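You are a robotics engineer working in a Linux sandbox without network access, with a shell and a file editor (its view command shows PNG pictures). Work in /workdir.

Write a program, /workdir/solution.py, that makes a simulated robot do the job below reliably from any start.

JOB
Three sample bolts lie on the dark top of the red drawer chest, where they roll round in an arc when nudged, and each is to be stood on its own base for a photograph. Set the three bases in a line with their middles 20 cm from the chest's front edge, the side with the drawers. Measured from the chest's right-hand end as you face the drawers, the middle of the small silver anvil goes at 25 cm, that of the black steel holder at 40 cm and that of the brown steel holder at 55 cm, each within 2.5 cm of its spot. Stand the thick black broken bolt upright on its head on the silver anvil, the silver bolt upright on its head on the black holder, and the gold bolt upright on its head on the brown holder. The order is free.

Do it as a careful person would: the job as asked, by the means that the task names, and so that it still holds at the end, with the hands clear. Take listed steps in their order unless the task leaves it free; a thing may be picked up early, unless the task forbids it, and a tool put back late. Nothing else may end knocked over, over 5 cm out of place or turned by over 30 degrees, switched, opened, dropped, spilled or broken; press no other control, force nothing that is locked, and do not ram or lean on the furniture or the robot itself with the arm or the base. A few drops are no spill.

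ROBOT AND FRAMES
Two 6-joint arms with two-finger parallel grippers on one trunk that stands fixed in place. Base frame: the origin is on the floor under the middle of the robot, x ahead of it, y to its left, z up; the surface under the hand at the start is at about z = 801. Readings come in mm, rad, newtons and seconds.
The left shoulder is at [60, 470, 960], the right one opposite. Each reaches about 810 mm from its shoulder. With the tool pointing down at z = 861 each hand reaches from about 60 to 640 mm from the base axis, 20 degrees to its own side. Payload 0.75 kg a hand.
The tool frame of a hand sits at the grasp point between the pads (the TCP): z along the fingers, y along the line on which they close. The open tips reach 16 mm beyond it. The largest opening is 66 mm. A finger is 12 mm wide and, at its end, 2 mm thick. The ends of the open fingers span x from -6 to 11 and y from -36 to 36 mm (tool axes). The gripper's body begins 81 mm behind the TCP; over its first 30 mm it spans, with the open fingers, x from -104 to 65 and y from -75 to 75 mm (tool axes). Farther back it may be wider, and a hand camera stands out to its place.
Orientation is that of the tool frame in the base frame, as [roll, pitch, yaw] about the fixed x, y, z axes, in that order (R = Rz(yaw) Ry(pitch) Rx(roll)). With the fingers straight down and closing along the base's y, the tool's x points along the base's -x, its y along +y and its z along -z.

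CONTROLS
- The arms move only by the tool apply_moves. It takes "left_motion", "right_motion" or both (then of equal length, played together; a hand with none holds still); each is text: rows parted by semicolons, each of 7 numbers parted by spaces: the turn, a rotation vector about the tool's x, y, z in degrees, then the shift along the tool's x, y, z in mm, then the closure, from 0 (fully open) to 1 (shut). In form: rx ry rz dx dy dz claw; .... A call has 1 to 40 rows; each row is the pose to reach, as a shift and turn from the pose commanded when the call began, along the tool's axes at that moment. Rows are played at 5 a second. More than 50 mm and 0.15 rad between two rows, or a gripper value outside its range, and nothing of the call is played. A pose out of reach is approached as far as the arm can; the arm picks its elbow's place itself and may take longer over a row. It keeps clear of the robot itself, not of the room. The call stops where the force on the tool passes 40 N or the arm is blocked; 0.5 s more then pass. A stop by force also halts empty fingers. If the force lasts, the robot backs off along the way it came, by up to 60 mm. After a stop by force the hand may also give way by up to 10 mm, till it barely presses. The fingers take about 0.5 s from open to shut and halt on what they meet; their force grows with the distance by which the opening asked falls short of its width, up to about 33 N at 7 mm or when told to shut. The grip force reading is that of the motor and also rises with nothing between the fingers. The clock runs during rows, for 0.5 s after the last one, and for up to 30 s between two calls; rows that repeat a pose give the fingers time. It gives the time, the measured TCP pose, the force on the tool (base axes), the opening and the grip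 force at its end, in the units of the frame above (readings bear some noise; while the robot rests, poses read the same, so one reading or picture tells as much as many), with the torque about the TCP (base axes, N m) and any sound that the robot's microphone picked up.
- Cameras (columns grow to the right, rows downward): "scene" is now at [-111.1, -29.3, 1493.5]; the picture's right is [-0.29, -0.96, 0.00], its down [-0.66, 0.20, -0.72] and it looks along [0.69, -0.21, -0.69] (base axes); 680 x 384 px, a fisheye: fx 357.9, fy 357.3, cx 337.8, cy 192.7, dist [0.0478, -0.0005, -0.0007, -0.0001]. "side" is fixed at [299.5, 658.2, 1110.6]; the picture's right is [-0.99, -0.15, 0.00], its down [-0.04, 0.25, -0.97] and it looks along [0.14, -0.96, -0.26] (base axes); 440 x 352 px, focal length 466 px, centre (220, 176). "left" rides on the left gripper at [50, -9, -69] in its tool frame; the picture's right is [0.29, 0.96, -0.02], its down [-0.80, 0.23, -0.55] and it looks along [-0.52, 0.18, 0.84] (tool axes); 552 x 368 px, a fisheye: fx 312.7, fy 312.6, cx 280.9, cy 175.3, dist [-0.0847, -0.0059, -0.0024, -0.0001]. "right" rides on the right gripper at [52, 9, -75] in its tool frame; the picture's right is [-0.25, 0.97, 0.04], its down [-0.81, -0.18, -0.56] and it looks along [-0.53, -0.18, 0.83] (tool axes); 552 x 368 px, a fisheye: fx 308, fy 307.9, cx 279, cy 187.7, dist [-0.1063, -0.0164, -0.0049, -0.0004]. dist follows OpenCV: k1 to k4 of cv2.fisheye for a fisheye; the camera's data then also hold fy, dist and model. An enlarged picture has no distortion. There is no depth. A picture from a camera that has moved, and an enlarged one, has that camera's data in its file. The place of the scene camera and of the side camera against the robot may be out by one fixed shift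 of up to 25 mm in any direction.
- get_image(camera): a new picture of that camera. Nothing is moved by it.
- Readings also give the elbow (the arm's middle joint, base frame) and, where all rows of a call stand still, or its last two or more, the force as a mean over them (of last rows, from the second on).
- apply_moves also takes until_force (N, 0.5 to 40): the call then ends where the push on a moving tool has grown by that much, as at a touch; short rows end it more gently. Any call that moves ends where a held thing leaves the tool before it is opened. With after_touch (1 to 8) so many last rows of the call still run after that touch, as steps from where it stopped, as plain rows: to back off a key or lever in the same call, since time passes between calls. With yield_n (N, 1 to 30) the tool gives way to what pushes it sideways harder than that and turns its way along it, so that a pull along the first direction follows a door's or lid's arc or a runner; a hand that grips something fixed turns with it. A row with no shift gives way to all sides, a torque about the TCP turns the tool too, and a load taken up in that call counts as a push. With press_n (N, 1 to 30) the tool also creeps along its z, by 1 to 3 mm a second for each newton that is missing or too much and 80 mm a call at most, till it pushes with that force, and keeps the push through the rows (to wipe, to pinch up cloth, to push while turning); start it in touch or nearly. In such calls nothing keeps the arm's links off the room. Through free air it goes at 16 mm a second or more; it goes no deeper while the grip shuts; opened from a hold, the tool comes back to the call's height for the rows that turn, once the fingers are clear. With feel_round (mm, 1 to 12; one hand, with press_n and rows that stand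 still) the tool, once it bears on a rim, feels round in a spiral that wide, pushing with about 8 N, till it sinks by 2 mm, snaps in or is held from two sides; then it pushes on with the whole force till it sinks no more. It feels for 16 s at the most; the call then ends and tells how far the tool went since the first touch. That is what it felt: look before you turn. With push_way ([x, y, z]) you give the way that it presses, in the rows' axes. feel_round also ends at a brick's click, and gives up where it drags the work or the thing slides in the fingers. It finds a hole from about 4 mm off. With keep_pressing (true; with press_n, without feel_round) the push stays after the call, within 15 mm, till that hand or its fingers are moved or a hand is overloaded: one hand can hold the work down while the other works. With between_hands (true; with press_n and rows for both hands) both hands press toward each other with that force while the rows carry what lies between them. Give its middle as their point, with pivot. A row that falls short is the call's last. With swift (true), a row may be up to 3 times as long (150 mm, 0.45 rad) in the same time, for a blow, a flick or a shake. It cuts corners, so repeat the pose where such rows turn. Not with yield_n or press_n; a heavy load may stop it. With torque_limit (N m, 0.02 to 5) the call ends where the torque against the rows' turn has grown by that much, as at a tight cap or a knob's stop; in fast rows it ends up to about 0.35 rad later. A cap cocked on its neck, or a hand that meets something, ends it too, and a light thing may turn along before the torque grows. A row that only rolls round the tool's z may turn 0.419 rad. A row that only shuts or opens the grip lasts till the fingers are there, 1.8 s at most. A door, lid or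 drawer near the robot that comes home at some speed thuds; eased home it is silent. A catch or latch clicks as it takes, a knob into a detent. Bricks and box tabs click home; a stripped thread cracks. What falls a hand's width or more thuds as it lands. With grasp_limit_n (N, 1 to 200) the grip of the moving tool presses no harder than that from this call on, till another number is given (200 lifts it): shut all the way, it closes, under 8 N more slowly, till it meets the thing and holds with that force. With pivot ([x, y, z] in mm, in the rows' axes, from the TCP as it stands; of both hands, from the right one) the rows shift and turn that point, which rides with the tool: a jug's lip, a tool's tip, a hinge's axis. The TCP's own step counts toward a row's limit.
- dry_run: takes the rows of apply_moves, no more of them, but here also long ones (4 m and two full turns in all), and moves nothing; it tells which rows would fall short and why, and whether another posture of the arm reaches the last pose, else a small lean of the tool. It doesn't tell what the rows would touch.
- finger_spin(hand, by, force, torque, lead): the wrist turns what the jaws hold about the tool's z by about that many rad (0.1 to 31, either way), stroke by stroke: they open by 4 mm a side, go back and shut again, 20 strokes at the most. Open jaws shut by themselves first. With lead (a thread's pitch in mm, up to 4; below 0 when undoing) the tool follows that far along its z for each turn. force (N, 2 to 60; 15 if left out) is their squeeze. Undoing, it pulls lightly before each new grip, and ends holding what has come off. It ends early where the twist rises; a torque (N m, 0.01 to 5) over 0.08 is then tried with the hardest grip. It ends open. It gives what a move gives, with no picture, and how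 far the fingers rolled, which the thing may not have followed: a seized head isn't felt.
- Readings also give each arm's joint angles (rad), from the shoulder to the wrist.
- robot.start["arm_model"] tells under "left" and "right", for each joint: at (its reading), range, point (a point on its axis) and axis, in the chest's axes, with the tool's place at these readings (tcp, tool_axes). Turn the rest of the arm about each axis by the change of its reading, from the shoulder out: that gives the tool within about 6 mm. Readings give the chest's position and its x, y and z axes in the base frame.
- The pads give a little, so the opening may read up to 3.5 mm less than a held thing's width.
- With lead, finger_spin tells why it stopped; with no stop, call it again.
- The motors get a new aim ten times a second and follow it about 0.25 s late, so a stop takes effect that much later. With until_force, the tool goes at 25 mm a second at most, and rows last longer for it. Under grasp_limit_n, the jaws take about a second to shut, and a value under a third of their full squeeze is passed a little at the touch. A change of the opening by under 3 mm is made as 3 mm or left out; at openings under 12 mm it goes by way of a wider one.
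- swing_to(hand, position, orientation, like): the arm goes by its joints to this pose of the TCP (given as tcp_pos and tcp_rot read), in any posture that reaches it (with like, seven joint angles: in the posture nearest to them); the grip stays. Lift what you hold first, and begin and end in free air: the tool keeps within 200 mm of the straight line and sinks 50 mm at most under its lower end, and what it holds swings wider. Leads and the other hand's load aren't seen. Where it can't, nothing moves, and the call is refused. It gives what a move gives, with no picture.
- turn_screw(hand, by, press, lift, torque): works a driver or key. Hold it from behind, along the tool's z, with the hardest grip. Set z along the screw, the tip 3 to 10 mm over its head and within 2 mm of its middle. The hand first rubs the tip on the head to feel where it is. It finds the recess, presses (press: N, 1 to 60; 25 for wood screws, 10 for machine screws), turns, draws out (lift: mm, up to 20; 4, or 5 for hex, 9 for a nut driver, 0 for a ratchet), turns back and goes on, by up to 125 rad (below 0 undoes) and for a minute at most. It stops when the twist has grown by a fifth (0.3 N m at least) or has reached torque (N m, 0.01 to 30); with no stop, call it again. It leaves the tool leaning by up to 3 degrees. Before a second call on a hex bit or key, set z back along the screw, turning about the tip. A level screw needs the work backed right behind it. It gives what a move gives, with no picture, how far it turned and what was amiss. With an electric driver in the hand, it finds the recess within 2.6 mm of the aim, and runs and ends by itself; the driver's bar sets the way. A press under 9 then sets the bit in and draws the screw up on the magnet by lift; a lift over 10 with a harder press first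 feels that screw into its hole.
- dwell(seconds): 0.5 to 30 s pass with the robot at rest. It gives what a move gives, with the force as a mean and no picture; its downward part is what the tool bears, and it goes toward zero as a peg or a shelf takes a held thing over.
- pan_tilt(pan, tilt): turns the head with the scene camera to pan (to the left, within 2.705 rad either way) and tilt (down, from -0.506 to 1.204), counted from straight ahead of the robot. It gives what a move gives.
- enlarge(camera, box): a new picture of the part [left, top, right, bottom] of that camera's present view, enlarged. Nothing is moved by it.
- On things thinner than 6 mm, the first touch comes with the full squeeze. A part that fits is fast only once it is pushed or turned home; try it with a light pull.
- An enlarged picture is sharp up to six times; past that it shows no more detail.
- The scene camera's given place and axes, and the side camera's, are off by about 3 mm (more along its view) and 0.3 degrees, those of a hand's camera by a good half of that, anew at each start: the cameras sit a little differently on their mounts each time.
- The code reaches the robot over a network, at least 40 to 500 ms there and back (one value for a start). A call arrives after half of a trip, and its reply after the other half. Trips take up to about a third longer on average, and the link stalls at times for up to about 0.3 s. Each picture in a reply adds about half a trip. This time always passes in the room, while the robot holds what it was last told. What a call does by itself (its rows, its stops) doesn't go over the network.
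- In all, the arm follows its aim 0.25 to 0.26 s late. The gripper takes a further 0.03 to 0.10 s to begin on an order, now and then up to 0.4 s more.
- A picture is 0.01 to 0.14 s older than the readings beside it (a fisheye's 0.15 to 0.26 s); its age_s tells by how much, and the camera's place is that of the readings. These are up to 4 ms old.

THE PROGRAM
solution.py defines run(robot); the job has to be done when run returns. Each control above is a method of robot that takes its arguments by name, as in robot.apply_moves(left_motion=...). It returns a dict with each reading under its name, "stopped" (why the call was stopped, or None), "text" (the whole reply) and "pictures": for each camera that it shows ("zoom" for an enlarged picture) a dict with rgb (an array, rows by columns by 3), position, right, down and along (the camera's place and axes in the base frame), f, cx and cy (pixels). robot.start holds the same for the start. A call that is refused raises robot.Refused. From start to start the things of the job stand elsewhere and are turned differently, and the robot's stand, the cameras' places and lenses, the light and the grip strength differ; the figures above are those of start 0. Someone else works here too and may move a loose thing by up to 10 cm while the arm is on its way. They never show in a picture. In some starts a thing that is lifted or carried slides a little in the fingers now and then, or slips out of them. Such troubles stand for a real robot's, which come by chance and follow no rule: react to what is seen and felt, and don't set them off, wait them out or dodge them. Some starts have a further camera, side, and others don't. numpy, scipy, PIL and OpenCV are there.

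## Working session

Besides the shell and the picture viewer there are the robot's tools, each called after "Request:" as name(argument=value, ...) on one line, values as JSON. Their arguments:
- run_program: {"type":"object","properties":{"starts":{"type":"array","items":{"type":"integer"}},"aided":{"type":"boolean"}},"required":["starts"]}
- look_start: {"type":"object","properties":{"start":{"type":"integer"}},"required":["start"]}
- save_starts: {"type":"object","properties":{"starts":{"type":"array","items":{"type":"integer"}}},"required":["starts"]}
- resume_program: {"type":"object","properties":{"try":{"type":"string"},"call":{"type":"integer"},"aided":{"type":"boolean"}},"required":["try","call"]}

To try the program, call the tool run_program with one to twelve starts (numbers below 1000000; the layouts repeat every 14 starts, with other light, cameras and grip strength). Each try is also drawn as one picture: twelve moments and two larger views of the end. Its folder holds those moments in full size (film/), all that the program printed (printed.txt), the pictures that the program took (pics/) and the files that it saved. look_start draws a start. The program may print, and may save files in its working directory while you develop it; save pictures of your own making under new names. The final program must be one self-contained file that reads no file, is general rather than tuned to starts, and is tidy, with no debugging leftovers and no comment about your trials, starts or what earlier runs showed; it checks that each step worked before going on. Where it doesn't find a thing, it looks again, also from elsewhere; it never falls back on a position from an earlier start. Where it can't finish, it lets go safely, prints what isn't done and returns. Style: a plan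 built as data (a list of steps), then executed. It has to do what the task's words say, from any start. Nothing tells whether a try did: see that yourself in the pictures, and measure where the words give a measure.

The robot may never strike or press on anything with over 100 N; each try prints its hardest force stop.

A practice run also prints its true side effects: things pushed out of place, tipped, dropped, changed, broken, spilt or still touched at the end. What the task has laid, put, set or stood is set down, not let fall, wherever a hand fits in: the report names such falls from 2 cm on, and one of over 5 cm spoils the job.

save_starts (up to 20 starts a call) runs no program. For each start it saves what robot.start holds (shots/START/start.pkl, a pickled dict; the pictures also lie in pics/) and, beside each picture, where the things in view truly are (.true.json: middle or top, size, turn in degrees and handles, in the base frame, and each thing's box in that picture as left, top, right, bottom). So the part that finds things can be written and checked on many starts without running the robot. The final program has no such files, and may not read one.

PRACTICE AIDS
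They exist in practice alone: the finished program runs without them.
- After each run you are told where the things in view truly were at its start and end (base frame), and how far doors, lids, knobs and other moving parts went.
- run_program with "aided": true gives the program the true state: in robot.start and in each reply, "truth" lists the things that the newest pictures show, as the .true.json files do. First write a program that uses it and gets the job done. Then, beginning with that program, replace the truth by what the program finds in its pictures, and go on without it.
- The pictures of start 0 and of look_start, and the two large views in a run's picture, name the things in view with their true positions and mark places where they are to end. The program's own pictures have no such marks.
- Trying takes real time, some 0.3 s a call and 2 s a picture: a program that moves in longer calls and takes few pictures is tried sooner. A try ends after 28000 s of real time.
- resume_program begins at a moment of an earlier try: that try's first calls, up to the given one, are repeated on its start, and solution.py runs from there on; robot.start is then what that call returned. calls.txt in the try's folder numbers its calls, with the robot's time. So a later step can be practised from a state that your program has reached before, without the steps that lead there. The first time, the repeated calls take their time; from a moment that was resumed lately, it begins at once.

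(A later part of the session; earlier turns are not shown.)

```bash
cd /workdir && ls && wc -l src/* && cat build.sh && cat debug_tail.py && cat src/a_head.py src/b_shapes.py
```

```text
__pycache__
build.sh
debug_tail.py
dev.py
dump.py
explib.py
handfits.pkl
kin.py
lg
m1.png
m2.png
mont.py
old
pics
runs
sh.py
shots
sim.py
solution.py
src
start0
t1.py
t2.py
t3.py
worlds.pkl
   81 src/a_head.py
  154 src/b_shapes.py
  238 src/c_pictures.py
  152 src/d_world.py
  249 src/e_arm.py
  155 src/f_plan.py
  155 src/g_steps.py
 1184 total
#!/bin/bash
cd /workdir; cat src/*.py "$@" > solution.py; python -m py_compile solution.py && wc -l solution.py


# ================= development wrapper
import pickle as _pk, time as _time, traceback as _tb, builtins as _bi
np.set_printoptions(precision=1,suppress=True,linewidth=250)
_LOG=[];_CASES=[];_PICS=[];_T=[0]
def _log(*a): _LOG.append('%5.1f '%_T[0]+' '.join(str(x) for x in a))
def print(*a): _log('##',*a)
def _pid(p):
    for i in range(len(_PICS)-1,-1,-1):
        if _PICS[i] is p['rgb']: break
    else: _PICS.append(p['rgb']); i=len(_PICS)-1
    return dict(p,rgb=i)
def _deg(R): return np.degrees(spin_vector(R))
def _wrap(owner,name):
    def deco(f):
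        old=owner[name] if isinstance(owner,dict) else getattr(owner,name)
        new=lambda *a,**k: f(old,*a,**k)
        owner.__setitem__(name,new) if isinstance(owner,dict) else setattr(owner,name,new)
    return deco
@_wrap(globals(),'find_near')
def _(old,picture,variants,reach,ways,screens):
    f=old(picture,variants,reach,ways,screens); t=variants[0]
    _log('  fit#%d'%len(_CASES),'held' if len(variants)>1 else 'sight',t.name,'reach',reach,'score %.2f'%f.score,'d',f.middle-t.middle,'rot',_deg(f.place[:3,:3]@t.place[:3,:3].T))
    _CASES.append(('near',_pid(picture),[tuple(v) for v in variants],reach,ways,screens,tuple(f))); return f
@_wrap(Arm,'sight')
def _(old,s,picture,thing,*a,**k):
    r=old(s,picture,thing,*a,**k)
    _log('     hand',s.side,'shift',s.shift,'twist',_deg(s.twist[:3,:3]),*(('foot-top',s.held.foot-thing.top,'tilt',np.degrees(s.held.axis[:2])) if s.load else ()))
    _CASES.append(('hand',s.side,s.joints,s.shift,s.twist,s.load and s.load.name,thing.name)); return r
@_wrap(Arm,'see_load')
def _(old,s,*a):
    r=old(s,*a); l=s.load; h=(PADS-l.foot)@l.axis
    _log('     load at %.1f'%h,l.foot+h*l.axis-PADS,'slant %.1f'%(angle(l.axis,UP)-90),'side %.1f'%np.degrees(l.axis[1]),'w',s.width); return r
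@_wrap(Arm,'glide')
def _(old,s,goal,*a,**k):
    p=s.tool[:3,3]; r=old(s,goal,*a,**k)
    _log('glide',s.side[0],'by',goal[:3,3]-p,'miss',s.tool[:3,3]-goal[:3,3],_deg(s.tool[:3,:3]@goal[:3,:3].T),'z %.1f'%s.tool[2,3],'lead',(1000*(s.ordered-s.joints)).round().astype(int),'F',s.robot.last[s.side+'_ft_force']); return r
@_wrap(Arm,'swing')
def _(old,s,q):
    r=old(s,q); _log('swing',s.side[0],s.tool_at(q)[:3,3],q.round(2).tolist(),'miss',s.tool[:3,3]-s.tool_at(q)[:3,3],'lead',(1000*(s.ordered-s.joints)).round().astype(int)); return r
@_wrap(Arm,'grip')
def _(old,s,w,*a,**k):
    p=s.tool[:3,3]; r=old(s,w,*a,**k); _log('grip %.1f'%w,s.width,s.robot.last[s.side+'_finger_force'],'moved',s.tool[:3,3]-p); return r
@_wrap(World,'survey')
def _(old,s,*a,**k):
    b=dict(s.things); r=old(s,*a,**k)
    _log('survey',*['%s %.2f %s%s'%(n[:5],t.score,apply(inverse(s.chest),t.foot).round().astype(int),' d%s'%(t.middle-b[n].middle) if n in b and np.linalg.norm(t.middle-b[n].middle)>1.5 else '') for n,t in sorted(s.things.items())],'missing',set(SHAPES)-set(s.things))
    _CASES.append(('survey',[_pid(p) for p in s.close_ups],s.chest,[tuple(t) for t in b.values()],[tuple(t) for t in s.things.values()])); return r
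@_wrap(Arm,'picture')
def _(old,s):
    p=old(s); _CASES.append(('pic',_pid(p),s.tool,s.width)); return p
@_wrap(Arm,'send')
def _(old,s,ordered,c,**k):
    a=(s.joints,s.ordered,s.leads.copy(),s.rising); old(s,ordered,c,**k); _CASES.append(('move',s.side,*a,ordered,s.joints,s.load and s.load.name,s.robot.name,s.robot.last[s.side+'_ft_force']))
class _Robot:
    def __init__(s,r): s.r=r; s.start=s.last=r.start; s.Refused=r.Refused; s.n=0
    def __getattr__(s,name):
        def call(**k):
            s.n+=1; s.name=name; r=getattr(s.r,name)(**k)
            if 't' in r:
                s.last=r; _T[0]=r['t']
                extra=[l for l in r['text'].split('\n') if l and not l.startswith(('t:','left_','right_','chest','head','left joints allow','right joints allow'))]
                if extra or r['stopped']: _log('!! call',s.n,name,r['stopped'],extra)
            return r
        return call
@_wrap(globals(),'run')
def _(old,robot):
    t0=_time.time(); r=_Robot(robot)
    try: old(r)
    except Exception: _log('## CRASH',' / '.join(l.strip() for l in _tb.format_exc().split('\n')[::-1] if '^^' not in l and 'lambda' not in l)[:900])
    open('log.txt','w').write('\n'.join(_LOG)+'\n')
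    _pk.dump((_CASES,[cv2.imencode('.png',p)[1] for p in _PICS]),open('cases.pkl','wb'))
    _bi.print('calls',r.n,'real %.0f'%(_time.time()-t0),'|'.join(l[9:90] for l in _LOG if l[6:8]=='##' and not l[9:].startswith(('set the','stand the'))))
"""Set three bases in a line on the drawer chest and stand a bolt on its head on each.

Lengths are in mm.  A pose is a 4 x 4 matrix.  A thing's z axis runs from its foot
(a bolt's head) to its top.
"""
import functools
import itertools
from collections import namedtuple

import cv2
import numpy as np
from scipy import ndimage
from scipy.spatial import ConvexHull
from scipy.spatial.transform import Rotation

# The job: each base's spot (from the chest's front edge, from its right end), each bolt's base.
SPOT_OF = {"anvil": (200, 250), "black holder": (200, 400), "brown holder": (200, 550)}
BASE_OF = {"broken bolt": "anvil", "silver bolt": "black holder", "gold bolt": "brown holder"}

TOP = 800.0     # the height given to the chest's top; cameras and hands are measured against it
UP = np.array([0.0, 0.0, 1.0])


class Setback(Exception):
    """A step cannot go on as it was planned."""


# ---------------------------------------------------------------- geometry

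def unit(v):
    return v / (np.linalg.norm(v, axis=-1, keepdims=True) + 1e-12)


def pose(position=(0, 0, 0), axes=np.eye(3)):
    result = np.eye(4)
    result[:3, :3], result[:3, 3] = axes, position
    return result


def inverse(p):
    return pose(-p[:3, :3].T @ p[:3, 3], p[:3, :3].T)


def apply(p, points):
    return np.asarray(points, float) @ p[:3, :3].T + p[:3, 3]


def spin(vector):
    return cv2.Rodrigues(np.asarray(vector, float))[0]


def spin_vector(axes):
    return Rotation.from_matrix(axes).as_rotvec()


def turn(axis, degrees):
    return spin(np.radians(degrees) * np.eye(3)["xyz".index(axis)])


def turn_between(a, b):
    """The shortest turn that takes direction a to direction b."""
    cross = np.cross(a, b)
    return spin(unit(cross) * np.arctan2(np.linalg.norm(cross), a @ b))


def angle(a, b):
    return np.degrees(np.arccos(np.clip(unit(a) @ unit(b), -1, 1)))


def heading(v):
    return np.degrees(np.arctan2(v[1], v[0]))


def shifted(p, by):
    return pose(p[:3, 3] + by, p[:3, :3])


def turned_about(point, axes):
    return pose(point - axes @ point, axes)


# ---------------------------------------------------------------- shapes

def hidden_by(planes, points, eye):
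    """Which points lie behind a convex solid, given as rows [normal, offset]."""
    height = points @ planes[:, :3].T - planes[:, 3] + 0.05
    rate = (eye - points) @ planes[:, :3].T
    cross = -height / np.where(np.abs(rate) < 1e-9, 1e-9, rate)
    enter = np.where(rate < 0, cross, 0).max(axis=1)
    leave = np.where(rate >= 0, cross, 1).min(axis=1)
    return enter < leave


class Shape:
    """A stack of convex turned or six-sided parts, with sample points on its edges.

    A part is (sides, rings).  A ring is (radius, height, weight of its edge, mark),
    where mark says that the face after the ring is a bright, bare rim.
    """

    def __init__(self, *parts):
        rows, self.solids, self.drums = [], [], []
        for index, (sides, rings) in enumerate(parts):
            rings = np.array(rings, float)
            around = np.arange(sides + 1) * 2 * np.pi / sides
            radial = np.c_[np.cos(around), np.sin(around), 0 * around]
            corners = rings[:, 0, None, None] * radial + rings[:, 1, None, None] * UP
            along = np.diff(corners, axis=1)
            rising = np.diff(corners[:, :-1] + along / 2, axis=0)
            cap = np.tile(UP, (1, sides, 1))
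            normals = np.vstack([-cap, unit(np.cross(along[1:], rising)), cap])
            for i, j in itertools.product(range(len(rings)), range(sides)):
                bright = np.zeros(6)
                if rings[i, 3]:
                    bright = np.r_[unit(rising[i, j]), normals[i + 1, j]]
                elif i and rings[i - 1, 3]:
                    bright = np.r_[-unit(rising[i - 1, j]), normals[i, j]]
                edges = [(along[i, j], normals[i, j], rings[i, 2], bright)]
                if i + 1 < len(rings) and rings[i + 1, 1] - rings[i, 1] > 3:
                    edges.append((corners[i + 1, j] - corners[i, j], normals[i + 1, j - 1],
                                  0.7 * (sides == 6), np.zeros(6)))
                for step, other, weight, mark in edges:
                    count = max(1, round(np.linalg.norm(step) / 1.5))
                    rows += [np.r_[corners[i, j] + step * (k + 0.5) / count, unit(step),
                                   normals[i + 1, j], other, mark, weight, index]
                             for k in range(count)]
            anchors = np.vstack([corners[:1, :-1], corners[:, :-1]])
            planes = np.dstack([normals, (normals * anchors).sum(axis=2)]).reshape(-1, 4)
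            self.solids.append(np.unique(planes.round(4), axis=0))
            self.drums.append((rings[:, 0].max(), rings[0, 1], rings[-1, 1]))
        self.samples = np.array(rows)
        self.radius, self.length = self.drums[0][0], self.drums[-1][2]

    def edges(self, eye):
        """Points, tangents, ways to the bright side and weights of the edges in view."""
        s = self.samples
        sight = eye - s[:, :3]
        front_a = (sight * s[:, 6:9]).sum(axis=1) > 0
        front_b = (sight * s[:, 9:12]).sum(axis=1) > 0
        is_ring = np.abs(s[:, 5]) < 0.1
        weight = np.where((front_a != front_b) & ~is_ring, 1.0, s[:, 18] * (front_a | front_b))
        s, weight = s[weight > 0], weight[weight > 0]
        for index, planes in enumerate(self.solids):
            others = s[:, 19] != index
            weight[others] *= ~hidden_by(planes, s[others, :3], eye)
        s, weight = s[weight > 0], weight[weight > 0]
        rim_seen = (unit(eye - s[:, :3]) * s[:, 15:18]).sum(axis=1) > 0.25
        return s[:, :3], s[:, 3:6], s[:, 12:15] * rim_seen[:, None], weight


def anvil_shape(foot, step, post, height, bevel):
    return Shape((36, [(foot, 0.3, 0.7, 0), (foot, step - bevel, 0.7, 0),
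                       (foot - bevel, step, 0.5, 0)]),
                 (24, [(post, step, 0.5, 0), (post, height - bevel, 0.7, 0),
                       (post - bevel, height, 0.7, 0)]))


def holder_shape(foot, step, post, height, bevel, bore):
    return Shape((36, [(foot, 0.3, 1, 0), (foot, step - bevel, 0.6, 1),
                       (foot - bevel, step, 0.6, 0)]),
                 (36, [(post, step, 0, 0), (post, height - bevel, 0.6, 1),
                       (post - bevel, height, 0.6, 0), (bore + bevel, height, 0.6, 1),
                       (bore, height, 0.3, 0)]))


def bolt_shape(flats, head, shank, length):
    corner = flats / np.sqrt(3)
    return Shape((6, [(corner, 0.05 * head, 1, 0), (corner, 0.97 * head, 1, 0)]),
                 (24, [(shank, head, 0.3, 0), (shank, length - 0.5, 1, 0)]))


SHAPES = {
    "anvil": anvil_shape(20.0, 20.0, 9.0, 45.0, 1.0),
    "black holder": holder_shape(23.0, 18.0, 17.0, 48.0, 1.0, 7.5),
    "brown holder": holder_shape(25.0, 15.0, 20.0, 40.0, 1.0, 7.5),
    "broken bolt": bolt_shape(36.0, 15.0, 12.0, 81.0),
    "silver bolt": bolt_shape(30.0, 12.5, 10.0, 72.5),
    "gold bolt": bolt_shape(30.0, 12.5, 10.0, 72.5),
}


def box_points(low, high, spacing):
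    """A grid of points on the faces of a box."""
    lines = [np.linspace(a, b, 2 + int(abs(b - a) / spacing)) for a, b in zip(low, high)]
    points = np.array(list(itertools.product(*lines)))
    return points[((points == low) | (points == high)).any(axis=1)]


class Thing(namedtuple("Thing", "name place size score", defaults=(pose(), 1.0, 0.0))):
    """A base or bolt at a pose; score tells how well that matched a picture."""

    shape = property(lambda self: SHAPES[self.name])
    is_bolt = property(lambda self: self.name in BASE_OF)
    foot = property(lambda self: self.place[:3, 3])
    axis = property(lambda self: self.place[:3, 2])
    top = property(lambda self: self.foot + self.axis * self.size * self.shape.length)
    middle = property(lambda self: (self.foot + self.top) / 2)
    upright = property(lambda self: self.axis[2] > 0.9)
    thickness = property(lambda self: 2 * self.size * self.shape.drums[1][0])

    def at(self, place):
        return self._replace(place=place)

    def moved(self, by):
        return self.at(shifted(self.place, by))

    def solids(self):
        """Its convex parts, each as rows [normal, offset]."""
        return [np.c_[normals, self.size * planes[:, 3] + normals @ self.foot]
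                for planes in self.shape.solids
                for normals in [planes[:, :3] @ self.place[:3, :3].T]]

    def skin(self):
        """Points all over its surface."""
        around = np.arange(8) * np.pi / 4
        return apply(self.place, self.size * np.vstack([
            np.c_[radius * np.cos(around), radius * np.sin(around), height + 0 * around]
            for radius, low, high in self.shape.drums for height in np.linspace(low, high, 4)]))

    def distance(self, points):
        x, y, z = apply(inverse(self.place), points).T / self.size
        return self.size * np.min([
            np.hypot(np.maximum(np.hypot(x, y) - radius, 0), z - np.clip(z, low, high))
            for radius, low, high in self.shape.drums], axis=0)

    def resting(self, tipped, yaw=0):
        """The thing standing or lying on the chest's top, its middle over the origin."""
        (foot, _, step), (post, _, length) = self.size * np.array(self.shape.drums)
        place = pose()
        if tipped:
            foot *= np.cos(np.pi / 6) if self.is_bolt else 1
            droop = np.degrees(np.arctan2(foot - post, length - step)) * (self.name != "anvil")
            axes = turn("y", 90 + droop) @ turn("z", 30)
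            place = pose([-length / 2, 0, foot - axes[2, 2] * step], axes)
        return self.at(pose(UP * TOP, turn("z", yaw)) @ place)
```

```bash
cd /workdir && cat src/c_pictures.py src/d_world.py
```

```text
# ---------------------------------------------------------------- pictures

CELL = 3    # pixels to a square of the coarse search


def camera_axes(picture):
    return np.array([picture["right"], picture["down"], picture["along"]], float)


def carried(picture, by):
    """The picture with its camera's pose changed by a pose."""
    right, down, along = camera_axes(picture) @ by[:3, :3].T
    return dict(picture, position=apply(by, picture["position"]),
                right=right, down=down, along=along)


def project(picture, points):
    """The pixels at which a picture shows the given points."""
    local = (np.asarray(points, float) - picture["position"]) @ camera_axes(picture).T
    x, y, z = np.moveaxis(local, -1, 0)
    if "dist" in picture:
        off_axis = np.hypot(x, y) + 1e-9
        theta = np.minimum(np.arctan2(off_axis, z), 1.15)
        gain = theta * np.polyval([*picture["dist"][::-1], 1], theta ** 2) / off_axis
    else:
        gain = 1 / np.maximum(z, 1e-3)
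    return np.stack([picture["cx"] + picture["f"] * gain * x,
                     picture["cy"] + picture.get("fy", picture["f"]) * gain * y], axis=-1)


def sample(image, pixels):
    return cv2.remap(image, pixels.astype(np.float32), None, cv2.INTER_LINEAR,
                     borderMode=cv2.BORDER_REPLICATE)


def within(image, pixels, margin=0):
    size = np.array(image.shape[1::-1]) - 1
    return ((pixels >= margin) & (pixels <= size - margin)).all(axis=-1)


def contrast(gx, gy, nx, ny, polarity=0):
    """How steeply a picture changes across an edge, less its change along the edge."""
    across, along = gx * nx + gy * ny, gy * nx - gx * ny
    steep = np.sqrt((across ** 2).mean(axis=-1))
    steep = np.where(polarity * across.sum(axis=-1) < 0, 0.1 * steep, steep)
    return np.maximum(steep - 1.5 * np.sqrt((along ** 2).mean(axis=-1)), 0)


class View:
    """A picture redrawn as if aimed at a point, at so many pixels a mm there.

    Screens are convex solids that hide what lies behind them.
    """

    def __init__(self, picture, centre, reach, density, screens=()):
        self.eye, self.density, self.screens = np.array(picture["position"]), density, screens
        axes = Rotation.from_matrix(camera_axes(picture)).as_matrix()
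        self.axes = axes @ turn_between(axes[2], unit(centre - self.eye)).T
        self.f = density * np.linalg.norm(centre - self.eye)
        self.half = int(reach * density)
        grid = np.dstack(np.meshgrid(*[np.arange(2 * self.half + 1.0)] * 2))
        source = project(picture, self.eye + 100 * self.rays(grid))
        shrink = np.linalg.norm(source[self.half, self.half + 1] - source[self.half, self.half])
        image = picture["rgb"].astype(np.float32)
        image = cv2.GaussianBlur(image, (0, 0), max(0.5, 0.45 * shrink))
        self.rgb = sample(image, source)
        self.valid = ndimage.binary_erosion(within(image, source, 1), iterations=2)
        smooth = cv2.GaussianBlur(self.rgb, (0, 0), 0.8)
        self.gx = cv2.Sobel(smooth, -1, 1, 0, scale=1 / 8) * self.valid[..., None]
        self.gy = cv2.Sobel(smooth, -1, 0, 1, scale=1 / 8) * self.valid[..., None]
        size = np.sqrt((self.gx ** 2 + self.gy ** 2).mean(axis=2))[self.valid]
        self.grain = 0.4 + 2.5 * (np.percentile(size, 35) if size.size else 1)

    def rays(self, pixels):
        flat = (pixels - self.half) / self.f
        return unit(np.concatenate([flat, np.ones_like(flat[..., :1])], axis=-1) @ self.axes)

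    def pixels(self, points):
        local = (points - self.eye) @ self.axes.T
        return self.half + self.f * local[..., :2] / np.maximum(local[..., 2:], 1e-3)

    def shows(self, points):
        pixels = self.pixels(points)
        shown = within(self.rgb, pixels)
        column, row = pixels[shown].round().astype(int).T
        shown[shown] = self.valid[row, column]
        for planes in self.screens:
            shown &= ~hidden_by(planes, points, self.eye)
        return shown

    def outline(self, thing):
        """A thing's edges here: points, normals, polarity, weights and the share in view."""
        axes = thing.place[:3, :3]
        points, tangents, bright, weight = thing.shape.edges(
            (self.eye - thing.foot) @ axes / thing.size)
        points = apply(thing.place, thing.size * points)
        pixels = self.pixels(points)
        tangents = self.pixels(points + tangents @ axes.T) - pixels
        weight = weight * np.minimum(1, np.linalg.norm(tangents, axis=1) / self.density)
        normals = unit(tangents[:, ::-1] * [1, -1])
        to_bright = self.pixels(points + bright @ axes.T) - pixels
        polarity = np.sign((to_bright * normals).sum(axis=1).round(3))
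        keep = self.shows(points)
        share = weight[keep].sum() / (weight.sum() + 1e-9)
        return points[keep], normals[keep], polarity[keep], weight[keep], share

    def colour(self, thing):
        """The name of the colour inside a thing's outline, judged against the top around it."""
        points = self.outline(thing)[0]
        on_axis = thing.foot + np.outer((points - thing.foot) @ thing.axis, thing.axis)
        inner = sample(self.rgb, self.pixels((points + on_axis) / 2)[None])[0]
        red, green, blue = np.log((np.median(inner, axis=0) + 10)
                                  / (np.percentile(self.rgb[self.valid], 40, axis=0) + 10))
        if green - blue > 0.33:
            return "gold"
        return "brown" if red - green > 0.25 else "black" if green < -0.5 else "silver"

    def nearest_edges(self, pixels, normals, polarity, window):
        """For each edge point: how far off the likeliest edge is, and how clear it is."""
        steps = np.arange(-np.ceil(2 * window) - 1, np.ceil(2 * window) + 2)
        lines = pixels[:, None] + normals[:, None] * steps[:, None]
        steep = contrast(sample(self.gx, lines), sample(self.gy, lines),
                         normals[:, :1, None], normals[:, 1:, None], polarity[:, None])
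        before, here, after = steep[:, :-2], steep[:, 1:-1], steep[:, 2:]
        offset = steps[1:-1] + np.clip(
            0.5 * (after - before) / np.maximum(2 * here - before - after, 1e-6), -0.5, 0.5)
        clear = here ** 2 / (here ** 2 + self.grain ** 2) * (here >= before) * (here > after)
        merit = clear * here ** 0.2 * np.exp(-0.5 * (offset / window) ** 2)
        chosen = np.arange(len(pixels)), merit.argmax(axis=1)
        return offset[chosen], clear[chosen]

    def edge_maps(self):
        """For twelve directions: how clear an edge lies in each square of CELL pixels."""
        maps = []
        for direction in np.arange(12, dtype=np.float32) * np.pi / 12:
            steep = contrast(self.gx, self.gy, np.cos(direction), np.sin(direction))
            clear = (steep ** 2 / (steep ** 2 + self.grain ** 2)).astype(np.float32)
            clear = cv2.dilate(clear, np.ones((CELL, CELL), np.uint8))
            maps.append(cv2.GaussianBlur(clear, (0, 0), 0.5 * CELL)[::CELL, ::CELL])
        maps = np.array(maps)
        return maps - 0.6 * maps.mean(axis=0)

    def slide(self, thing, reach):
        """Slide a thing's outline over the view: the best (merit, ray through its middle)."""
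        points, normals, _, weight, _ = self.outline(thing)
        if len(points) < 20:
            return []
        span = int(reach * self.density / CELL)
        cells = (self.pixels(points) / CELL).round().astype(int)
        bins = (np.arctan2(normals[:, 1], normals[:, 0]) * 12 / np.pi).round().astype(int) % 12
        padded = np.pad(self.edge_maps, ((0, 0), (span, span + 2), (span, span + 2)))
        side = 2 * span + 1
        merit = np.zeros((side, side), np.float32)
        for (column, row), direction, share in zip(cells, bins, (weight / weight.sum()).tolist()):
            merit += share * padded[direction, row:row + side, column:column + side]
        peaks = np.argwhere(merit == cv2.dilate(merit, np.ones((5, 5), np.uint8)))
        peaks = peaks[np.argsort(-merit[tuple(peaks.T)])[:2]]
        middle = self.pixels(thing.middle)
        return [(merit[tuple(p)], self.rays(middle + CELL * (p[::-1] - span))) for p in peaks]

    def refine(self, thing, ways, windows=(3, 2, 2, 1.2, 1.2, 0.7, 0.7, 0.5, 0.5)):
        """Draw a thing's edges onto those of the view, by the ways that freedoms() gives."""
        spent = np.zeros(len(ways))
        for window in (*windows, None):
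            points, normals, polarity, weight, share = self.outline(thing)
            if len(points) < 20:
                return thing._replace(score=0.0)
            pixels = self.pixels(points)
            offset, clear = self.nearest_edges(pixels, normals, polarity,
                                               max(1.0, (window or windows[-1]) * self.density))
            if window is None:
                near = np.exp(-0.5 * (offset / max(0.8, 0.5 * self.density)) ** 2)
                score = np.average(clear * near, weights=weight) * min(1, 3 * share)
                return thing._replace(score=score)
            flow = (ways[:, None, :3] + np.cross(ways[:, None, 3:6], points - thing.middle)
                    + ways[:, None, 6:] * (points - thing.foot))
            slopes = ((self.pixels(points + 0.01 * flow) - pixels) * normals).sum(axis=2).T * 100
            spread, step = max(0.5, 0.6 * window * self.density), 0 * spent
            for _ in range(3):
                trust = 0.3 * weight * clear / (spread ** 2 + (offset - slopes @ step) ** 2)
                step = np.linalg.solve((slopes.T * trust) @ slopes + np.eye(len(spent)),
                                       (slopes.T * trust) @ offset - spent)
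            spent += step
            change = step @ ways
            place = turned_about(thing.middle, spin(change[3:6])) @ thing.place
            thing = Thing(thing.name, shifted(place, change[:3]), thing.size * (1 + change[6]))


def freedoms(shift=(0, 0, 0), degrees=(0, 0, 0), growth=0, axes=np.eye(3)):
    """The ways in which a thing may be off, each at its likely size.

    A row holds a shift (3), a turn about its middle (3) and a growth about its foot (1).
    """
    rows = np.diag([*shift, *np.radians(degrees), growth])
    rows[:, :3], rows[:, 3:6] = rows[:, :3] @ axes.T, rows[:, 3:6] @ axes.T
    return rows[np.abs(rows).sum(axis=1) > 0]


def best_fit(view, thing, guesses, ways):
    """Refine the likeliest of the guesses, which are (merit, thing), and keep the best."""
    likeliest = sorted(guesses, key=lambda guess: -guess[0])[:4]
    return max((view.refine(guess, ways) for _, guess in likeliest),
               key=lambda fit: fit.score, default=thing._replace(score=0.0))


def find_resting(view, variants, reach, growth=0):
    """The best fit near a view's middle among variants of a thing, each kept at its height."""
    def on_ray(thing, ray):
        return thing.moved(view.eye - thing.middle
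                           + ray * (thing.middle[2] - view.eye[2]) / ray[2])

    guesses = [(merit, on_ray(thing, ray)) for thing in variants
               for merit, ray in view.slide(on_ray(thing, view.axes[2]), reach)]
    ways = freedoms((5, 5, 0), (0, 0, 8), growth)
    fit = best_fit(view, variants[0], guesses, ways)
    if fit.is_bolt and not fit.upright:
        rolled = [(0, fit.at(fit.place @ pose(axes=turn("z", roll)))) for roll in (0, -20, 20)]
        rolling = freedoms(degrees=(0, 0, 5), axes=fit.place[:3, :3])
        fit = best_fit(view, fit, rolled, np.vstack([ways, rolling]))
    return fit


def find_near(picture, variants, reach, ways, screens):
    """The best fit in a hand's picture among variants of a thing, up to reach mm off."""
    thing = variants[0]
    view = View(picture, thing.middle, thing.shape.length / 2 + 20 + reach, 2.0, screens)
    guesses = []
    for variant, farther in itertools.product(variants, np.arange(-(reach // 12), 1 + reach // 12)):
        sight = variant.middle - view.eye
        distance = np.linalg.norm(sight) + 9 * farther
        guesses += [(merit, variant.moved(ray * distance - sight)) for merit, ray
                    in view.slide(variant.moved(unit(sight) * distance - sight), reach)]
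    fit = best_fit(view, thing, guesses + [(np.inf, thing)], ways)
    view = View(picture, fit.middle, thing.shape.length / 2 + 20, 3.0, screens)
    return view.refine(fit, ways, (1, 0.7, 0.7, 0.5, 0.5, 0.4))


# ---------------------------------------------------------------- the chest and what is on it

DEPTH = 356.0   # of the chest's top, up to the board at its back; it gives the scene its scale
BEVEL = 3.0     # of the top's edges
BOARD = 230.0   # the board's height over the top
COLOUR_OF = {"anvil": "silver", "black holder": "black", "brown holder": "brown",
             "broken bolt": "black", "silver bolt": "silver", "gold bolt": "gold"}
SURE = 0.38     # the least score of a fit that is believed


def top_view(picture, frame, back, left):
    """A picture redrawn from above: the logarithm of its colours on a grid in a frame."""
    back, left = np.meshgrid(back, left, indexing="ij")
    pixels = project(picture, apply(frame, np.dstack([back, left, 0 * back])))
    return np.log(sample(picture["rgb"].astype(np.float32), pixels) + 10)


def steps_across(strip):
    """How much the colour changes from row to row, over most of a strip's width."""
    change = ndimage.gaussian_filter1d(strip, 1.2, axis=0, order=1)
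    return np.abs(np.median(change, axis=1)).max(axis=1)


def first_step(strip):
    """The row of the first long edge in a strip."""
    size = steps_across(strip)
    rows = np.flatnonzero((size > 0.03) & (size == ndimage.maximum_filter1d(size, 5)))
    if not len(rows):
        raise Setback("an edge of the chest is not in view")
    return rows[0] + 0.0


def find_chest(picture):
    """The top's depth, and a frame at its front right corner: x to the back, y to the left."""
    def far_steps(yaw):
        return steps_across(top_view(picture, pose(UP * TOP, turn("z", yaw)), far, length[::5]))

    far, length, out = np.arange(450, 800), np.arange(-400, 250, 2), np.arange(450)
    yaw = 0
    for offsets in (np.arange(-20, 20, 0.8), np.arange(-0.8, 0.8, 0.1)):
        yaw = max(yaw + offsets, key=lambda trial: (far_steps(trial) ** 2).sum())
    frame, middle = pose(UP * TOP, turn("z", yaw)), far[far_steps(yaw).argmax()] - DEPTH / 2
    back = first_step(top_view(picture, frame, middle + out, length))
    front = first_step(top_view(picture, frame, middle - out, length)) + BEVEL
    right = first_step(top_view(picture, frame, middle + np.arange(-140, 140), -300 - out)
                       .swapaxes(0, 1)) + BEVEL
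    if abs(back + front - DEPTH) > 0.1 * DEPTH:
        raise Setback("the chest's top was not recognised")
    return back + front, frame @ pose([middle - front, -300 - right, 0])


class World:
    """What the scene camera has seen: the chest, the job's things and other small things."""

    def __init__(self, robot):
        self.robot, self.camera_shift = robot, pose()
        self.chest, self.things, self.sizes, self.clutter = None, {}, {}, []
        self.wide, self.close_ups = None, []

    def face(self, pan, tilt):
        self.robot.pan_tilt(pan=pan, tilt=tilt)
        self.wide = self.robot.get_image(camera="scene")["pictures"]["scene"]

    def enlarged(self, point, half):
        limit = np.array(self.wide["rgb"].shape[1::-1]) - half
        centre = np.clip(project(carried(self.wide, self.camera_shift), point), half, limit)
        box = np.r_[centre - half, centre + half].astype(int).tolist()
        return carried(self.robot.enlarge(camera="scene", box=box)["pictures"]["zoom"],
                       self.camera_shift)

    def measure_chest(self):
        """Find the chest, and from its depth the camera's height over it."""
        picture = self.enlarged([450, -100, TOP], 190)
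        depth, _ = find_chest(picture)
        shift = pose(UP * (picture["position"][2] - TOP) * (DEPTH / depth - 1))
        _, self.chest = find_chest(carried(picture, shift))
        self.camera_shift = shift

    def screens(self, point, but):
        """The solids of the things around a point."""
        return [solid for thing in self.things.values()
                if thing.name not in but and np.linalg.norm(thing.middle - point) < 170
                for solid in thing.solids()]

    def view(self, point, name):
        """A close view of a point, from a new picture unless one of this survey shows it."""
        picture = next((p for p in self.close_ups
                        if within(p["rgb"], project(p, point), len(p["rgb"]) / 4)), None)
        if picture is None:
            picture = self.enlarged(point, 56)
            self.close_ups.append(picture)
        return View(picture, point, 85, 2.0, self.screens(point, [name]))

    def accept(self, fits):
        """Take in the best of the fits, given as (view, thing), that can be what it seems."""
        for view, thing in sorted(fits, key=lambda fit: -fit[1].score):
            if (thing.score > SURE and view.colour(thing) == COLOUR_OF[thing.name]
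                    and all(other.distance([thing.middle])[0] > 3
                            for other in self.things.values() if other.name != thing.name)):
                self.things[thing.name] = thing
                self.sizes.setdefault(thing.name, thing.size)
                return

    def busy_spots(self):
        """The places on the top where something with sharp edges lies."""
        picture = self.enlarged(apply(self.chest, [DEPTH / 2, 400, 0]), 190)
        back, left = np.arange(9, DEPTH - 6, 2), np.arange(9, 900, 2)
        image = top_view(picture, self.chest, back, left)
        slope = np.hypot(*[ndimage.gaussian_filter(image, (0.8, 0.8, 0), order)
                           for order in ((1, 0, 0), (0, 1, 0))]).max(axis=2)
        busy = ndimage.gaussian_filter(np.minimum(slope / 0.08, 1) ** 2, 6)
        peaks = np.argwhere((busy == ndimage.maximum_filter(busy, 21)) & (busy > 0.4))
        return [apply(self.chest, [back[row], left[column], 0]) for row, column in peaks]

    def search(self, name, spots, tipped):
        thing = Thing(name, size=self.sizes.get(name, 1.0))
        yaws = range(0, 360, 8) if tipped else range(0, 60 if thing.is_bolt else 1, 15)
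        variants = [thing.resting(tipped, yaw) for yaw in yaws]
        growth = 0 if thing.is_bolt or name in self.sizes else 0.05
        places = [(spot, variants) for spot in spots]
        if thing.is_bolt and not tipped:
            places += [(base.top + UP * thing.shape.length / 2,
                        [variant.moved(base.top - base.foot) for variant in variants])
                       for base in self.things.values() if base.upright and not base.is_bolt]
        self.accept((view, find_resting(view, variants, 40, growth))
                    for spot, variants in places for view in [self.view(spot, name)])

    def survey(self):
        """Find each thing where it was last, or else anywhere on the top."""
        self.close_ups = []
        for thing in sorted(self.things.values(), key=lambda known: not known.is_bolt):
            view = self.view(thing.middle, thing.name)
            del self.things[thing.name]
            self.accept([(view, find_resting(view, [thing], 30))])
        if len(self.things) < len(SHAPES):
            spots = self.busy_spots()
            for usual, name in itertools.product((True, False), SHAPES):
                if name not in self.things:
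                    self.search(name, spots, tipped=usual == (name in BASE_OF))
            self.clutter = [spot for spot in spots if all(
                thing.distance([spot])[0] > 25 for thing in self.things.values())]

    def spot(self, name):
        return apply(self.chest, [*SPOT_OF[name], 0])

    def distance(self, points, things):
        """How far each point is from the board and from the given things."""
        back, left, up = apply(inverse(self.chest), points).T
        board = np.linalg.norm(np.maximum([DEPTH - back, -30 - left, up - BOARD], 0), axis=0)
        return np.min([board] + [thing.distance(points) for thing in things], axis=0)
```

```bash
cd /workdir && cat src/e_arm.py
```

```text
# ---------------------------------------------------------------- an arm and its hand

UPPER_ARM, FOREARM, HAND, CRANK = 305.9, 300.0, 200.0, np.arctan2(60, 300)
JOINTS_FROM = np.array([-3.0, -1.76, 0.1, -3.0, -1.78, -3.0])
JOINTS_TO = np.array([3.0, 1.17, 3.05, 3.0, 2.15, 3.0])
SLACK = np.array([4, 20, 10, 5, 8, 4]) / 1000   # rad that a joint's friction swallows, at least
OPEN, EMPTY = 66.0, 8.0                         # the widest opening; shut on nothing below this
PADS = np.array([3.0, 0.0, 7.0])                # where a gripped thing's axis runs, in the tool
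FINGER = ((16, -5, 11, 3), (-45, -26, 26, 27), (-70, -28, 28, 30))  # z, x from, x to, thickness
BODY = np.vstack([box_points(low, high, 18) for low, high in (
    ((-30, -75, -105), (22, 75, -70)), ((-104, -25, -150), (-40, 25, -100)),
    ((38, -28, -90), (66, 28, -60)), ((-38, -38, -240), (38, 38, -110)))])


def finger_corners(width):
    """The corners of both fingers' cross-sections, in the tool frame."""
    return np.array([[[(x, side * (width / 2 + y), z) for x in xs for y in (0, thickness)]
                      for z, *xs, thickness in FINGER] for side in (-1, 1)])


def hand_points(width):
    corners = finger_corners(width)
    return np.vstack([BODY, np.linspace(corners[:, 0], corners[:, 1], 7).reshape(-1, 3)])


def backed(tool, distance):
    return shifted(tool, -distance * tool[:3, 2])


class Arm:
    """One arm.  Its poses are in the world model: the readings, corrected by what it sees."""

    def __init__(self, robot, world, side):
        self.robot, self.world, self.side = robot, world, side
        sign = 1 if side == "right" else -1
        self.signs = np.array([sign, 1, 1, sign, 1, sign])
        self.shoulder = np.array([60.0, -470.0 * sign, 960.0])
        self.shift, self.twist = np.zeros(3), pose()
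        self.opening, self.load = OPEN, None
        self.read(robot.start)
        self.ordered, self.rising, self.leads = self.joints, np.zeros(6, int), np.zeros((2, 6))
        self.rest = self.solve(pose([300, -490 * sign, 1020], turn("y", 180)), np.zeros(6))

    # Kinematics

    def as_read(self, q):
        plane, upper, fore = spin(UP * q[0]), q[1] + CRANK, q[1] + q[2]
        wrist = self.shoulder + plane @ [UPPER_ARM * np.sin(upper) + FOREARM * np.sin(fore), 0,
                                         UPPER_ARM * np.cos(upper) + FOREARM * np.cos(fore)]
        axes = plane @ spin([0, fore, 0]) @ spin(UP * q[3]) @ spin([0, q[4], 0]) @ spin(UP * q[5])
        return pose(wrist + HAND * axes[:, 2], axes)

    def tool_at(self, joints):
        return shifted(self.as_read(joints) @ self.twist, self.shift)

    tool = property(lambda self: self.tool_at(self.joints))
    held = property(lambda self: self.load.at(self.tool @ self.load.place))

    def solutions(self, tool):
        """The joint angles that give a pose, with the wrist bent either way."""
        tool = shifted(tool, -self.shift) @ self.twist.T
        x, y, z = backed(tool, HAND)[:3, 3] - self.shoulder
        span = np.sqrt(x * x + y * y + z * z)
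        if span > 596 or np.hypot(x, y) < 110:
            return []
        upper, fore = np.arctan2(np.hypot(x, y), z) + [-1, 1] * np.arccos(
            [(span ** 2 + a * a - b * b) / (2 * a * span)
             for a, b in ((UPPER_ARM, FOREARM), (FOREARM, UPPER_ARM))])
        arm = np.arctan2(y, x), upper - CRANK, fore - upper + CRANK
        m = (spin(UP * arm[0]) @ spin([0, fore, 0])).T @ tool[:3, :3]
        both = [np.array([*arm, np.arctan2(s * m[1, 2], s * m[0, 2]),
                          s * np.arctan2(np.hypot(*m[2, :2]), m[2, 2]),
                          np.arctan2(s * m[2, 1], -s * m[2, 0])]) for s in (1, -1)]
        return [q for q in both if (q > JOINTS_FROM).all() and (q < JOINTS_TO).all()]

    def solve(self, tool, near):
        return min(self.solutions(tool), key=lambda q: np.abs(q - near).sum(), default=None)

    def line(self, joints, goal, pace):
        """The joint angles along a straight way, or None where the arm cannot follow it."""
        start, path = self.tool_at(joints), [joints]
        shift, twist = goal[:3, 3] - start[:3, 3], spin_vector(goal[:3, :3] @ start[:3, :3].T)
        count = 1 + int(max(np.linalg.norm(shift), 250 * np.linalg.norm(twist)) / pace)
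        for part in np.arange(1, count + 1) / count:
            q = self.solve(pose(start[:3, 3] + part * shift, spin(part * twist) @ start[:3, :3]),
                           path[-1])
            if q is None or abs(q[4]) < 0.1 or np.abs(q - path[-1]).max() > 0.02 * pace:
                return None
            path.append(q)
        return path

    def leg(self, start, end):
        """Postures from one to another, with the fingertips kept on the straight line."""
        count = 2 + int(np.abs(end - start).max() / 0.7)
        postures = np.linspace(start, end, count)
        tips = np.linspace(self.as_read(start)[:3, 3], self.as_read(end)[:3, 3], count)
        for (q, tip), _ in itertools.product(zip(postures[1:-1], tips[1:-1]), range(4)):
            now = self.as_read(q)[:3, 3]
            slopes = [(self.as_read(q + nudge)[:3, 3] - now) / 0.001 for nudge in np.eye(3, 6) * 0.001]
            q[:3] += np.clip(np.linalg.pinv(slopes).T @ (tip - now), -0.2, 0.2)
        return list(np.clip(postures[1:], JOINTS_FROM, JOINTS_TO))

    def room(self, joints, things):
        """How far the hand and its load are from the top, the board and the things."""
        tool = self.tool_at(joints)
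        points = apply(tool, hand_points(self.width))
        if self.load:
            points = np.vstack([points, apply(tool, self.load.skin())])
        return min(self.world.distance(points, things).min(), 1.6 * (points[:, 2].min() - TOP))

    def route(self, end):
        """Postures to swing through to reach the given one, no higher than is needed."""
        things, ends = list(self.world.things.values()), (self.joints, end)
        tools, rooms = [self.tool_at(q) for q in ends], [self.room(q, things) for q in ends]
        routes = []
        for rise, inward in itertools.product((0, 20, 50, 90, 140, 200), (0, 0.6)):
            height = min(tool[2, 3] for tool in tools) + rise
            vias = [self.solve(shifted(tool, [-inward * rise * (tool[0, 3] > 420), 0,
                                              max(0, height - tool[2, 3])]), q)
                    for tool, q in zip(tools, ends)]
            if any(via is None for via in vias):
                continue
            stops, spare = [self.joints], np.inf
            for via in (*vias, end):
                stops += self.leg(stops[-1], via)
            for a, b in zip(stops, stops[1:]):
                for q in np.linspace(a, b, 2 + int(np.abs(b - a).max() / 0.06)):
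                    tip = self.tool_at(q)[:3, 3]
                    wanted = min(30, *[room - 3 + 0.15 * np.linalg.norm(tip - tool[:3, 3])
                                       for room, tool in zip(rooms, tools)])
                    spare = min(spare, self.room(q, things) / max(wanted, 2))
            routes.append((spare, stops[1:]))
            if spare >= 1:
                break
        spare, stops = max(routes, key=lambda route: route[0], default=(0, None))
        if spare < 0.5:
            raise Setback(f"the {self.side} hand has no free way")
        return stops

    # Moving

    def read(self, reply):
        self.reading = pose(reply[f"{self.side}_tcp_pos"],
                            Rotation.from_euler("xyz", reply[f"{self.side}_tcp_rot"]).as_matrix())
        self.joints = np.delete(reply[f"{self.side}_joint angles"], 2) * self.signs
        self.width = reply[f"{self.side}_width"]

    def led(self, start, end):
        """What to order so that the joints, which trail by their friction, arrive at end."""
        self.rising = np.where(np.abs(end - start) > 0.0012, end > start, self.rising)
        return end + self.leads[self.rising, range(6)]

    def send(self, ordered, control, **arguments):
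        """Make a call, see that it went as ordered, and learn how far the joints trail."""
        before = self.joints
        try:
            reply = control(**arguments)
        except self.robot.Refused as refusal:
            raise Setback(f"the {self.side} arm refused a move: {refusal}") from refusal
        self.read(reply)
        if reply["stopped"] or "out of reach" in reply["text"]:
            self.ordered, self.leads = self.joints, np.zeros((2, 6))
            raise Setback(f"the {self.side} arm stopped: {reply['stopped'] or 'out of reach'}")
        self.ordered, lead = ordered, ordered - self.joints
        if np.abs(self.joints - before).max() > 0.3:
            self.leads = np.array([lead - SLACK, lead + SLACK])
        self.leads = np.array([np.minimum(self.leads[0], lead), np.maximum(self.leads[1], lead)])
        self.leads[self.rising, range(6)] = lead

    def play(self, postures):
        """Send joint postures as rows."""
        for first in range(0, len(postures), 40):
            part, origin = postures[first:first + 40], inverse(self.as_read(self.ordered))
            rows = [[*np.degrees(spin_vector(step[:3, :3])), *step[:3, 3], 1 - self.opening / OPEN]
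                    for step in (origin @ self.as_read(q) for q in part)]
            text = "; ".join(" ".join(f"{value:.4f}" for value in row) for row in rows)
            self.send(part[-1], self.robot.apply_moves, **{f"{self.side}_motion": text})

    def swing(self, joints):
        ordered = self.led(self.joints, joints)
        tool = self.as_read(ordered)
        self.send(ordered, self.robot.swing_to, hand=self.side, position=tool[:3, 3].tolist(),
                  orientation=Rotation.from_matrix(tool[:3, :3]).as_euler("xyz").tolist(),
                  like=np.insert(ordered * self.signs, 2, 0).tolist())

    def travel(self, joints):
        if joints is None:
            raise Setback(f"the {self.side} hand does not reach")
        for stop in self.route(joints):
            if np.abs(stop - self.joints).max() > 0.03:
                self.swing(stop)

    def glide(self, goal, pace=10):
        path = self.line(self.joints, goal, pace)
        if path is None:
            raise Setback(f"the {self.side} hand cannot go straight on")
        self.play([self.led(a, b) for a, b in zip(path, path[1:] + path[-1:])])

    def miss(self, goal):
        """How far the tool is from a pose, in mm, with a degree counted as one."""
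        change = inverse(self.tool) @ goal
        return max(np.linalg.norm(change[:3, 3]),
                   np.degrees(np.linalg.norm(spin_vector(change[:3, :3]))))

    def settle(self, goal, tolerance, tries=4):
        for _ in range(tries):
            if self.miss(goal) > tolerance:
                self.glide(goal)

    def grip(self, opening):
        self.opening = min(opening, OPEN)
        self.play([self.ordered] * 3)

    # Seeing

    def picture(self):
        self.send(self.ordered, self.robot.dwell, seconds=0.5)
        picture = self.robot.get_image(camera=self.side)["pictures"][self.side]
        return carried(picture, self.tool @ inverse(self.reading))

    def screens(self):
        return [ConvexHull(apply(self.tool, corners.reshape(-1, 3))).equations * [1, 1, 1, -1]
                for corners in finger_corners(self.width - 2)]

    def see_load(self, picture):
        """See how the held thing sits in the fingers; tells whether it could be seen."""
        held, tool = self.held, self.tool
        if self.width < EMPTY:
            raise Setback(f"the {held.name} is no longer in the {self.side} hand")
        variants = [held.at(turned_about(apply(tool, PADS), spin(tool[:3, 1] * swivel)) @ held.place)
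                    for swivel in np.radians([0, -8, 8, -16, 16, -24, 24])]
        fit = find_near(picture, variants, 13, freedoms((3, 3, 3), (3, 3, 3)), self.screens())
        if fit.score > 0.25:
            self.load = fit.at(inverse(tool) @ fit.place)
        return fit.score > 0.25

    def sight(self, picture, thing, reach):
        """Correct the hand's pose by a thing whose place is known, up to reach mm off."""
        screens = self.screens() + (self.held.solids() if self.load else [])
        ways = freedoms([reach / 3] * 3, min(4, reach / 8) * np.array([1, 1, thing.is_bolt]),
                        axes=thing.place[:3, :3])
        fit = find_near(picture, [thing], reach, ways, screens)
        if fit.score < 0.3:
            raise Setback(f"the {thing.name} is not where it was")
        tool, as_read = thing.place @ inverse(fit.place) @ self.tool, self.as_read(self.joints)
        self.shift = tool[:3, 3] - as_read[:3, 3]
        self.twist = pose(axes=spin(spin_vector(as_read[:3, :3].T @ tool[:3, :3])))
```

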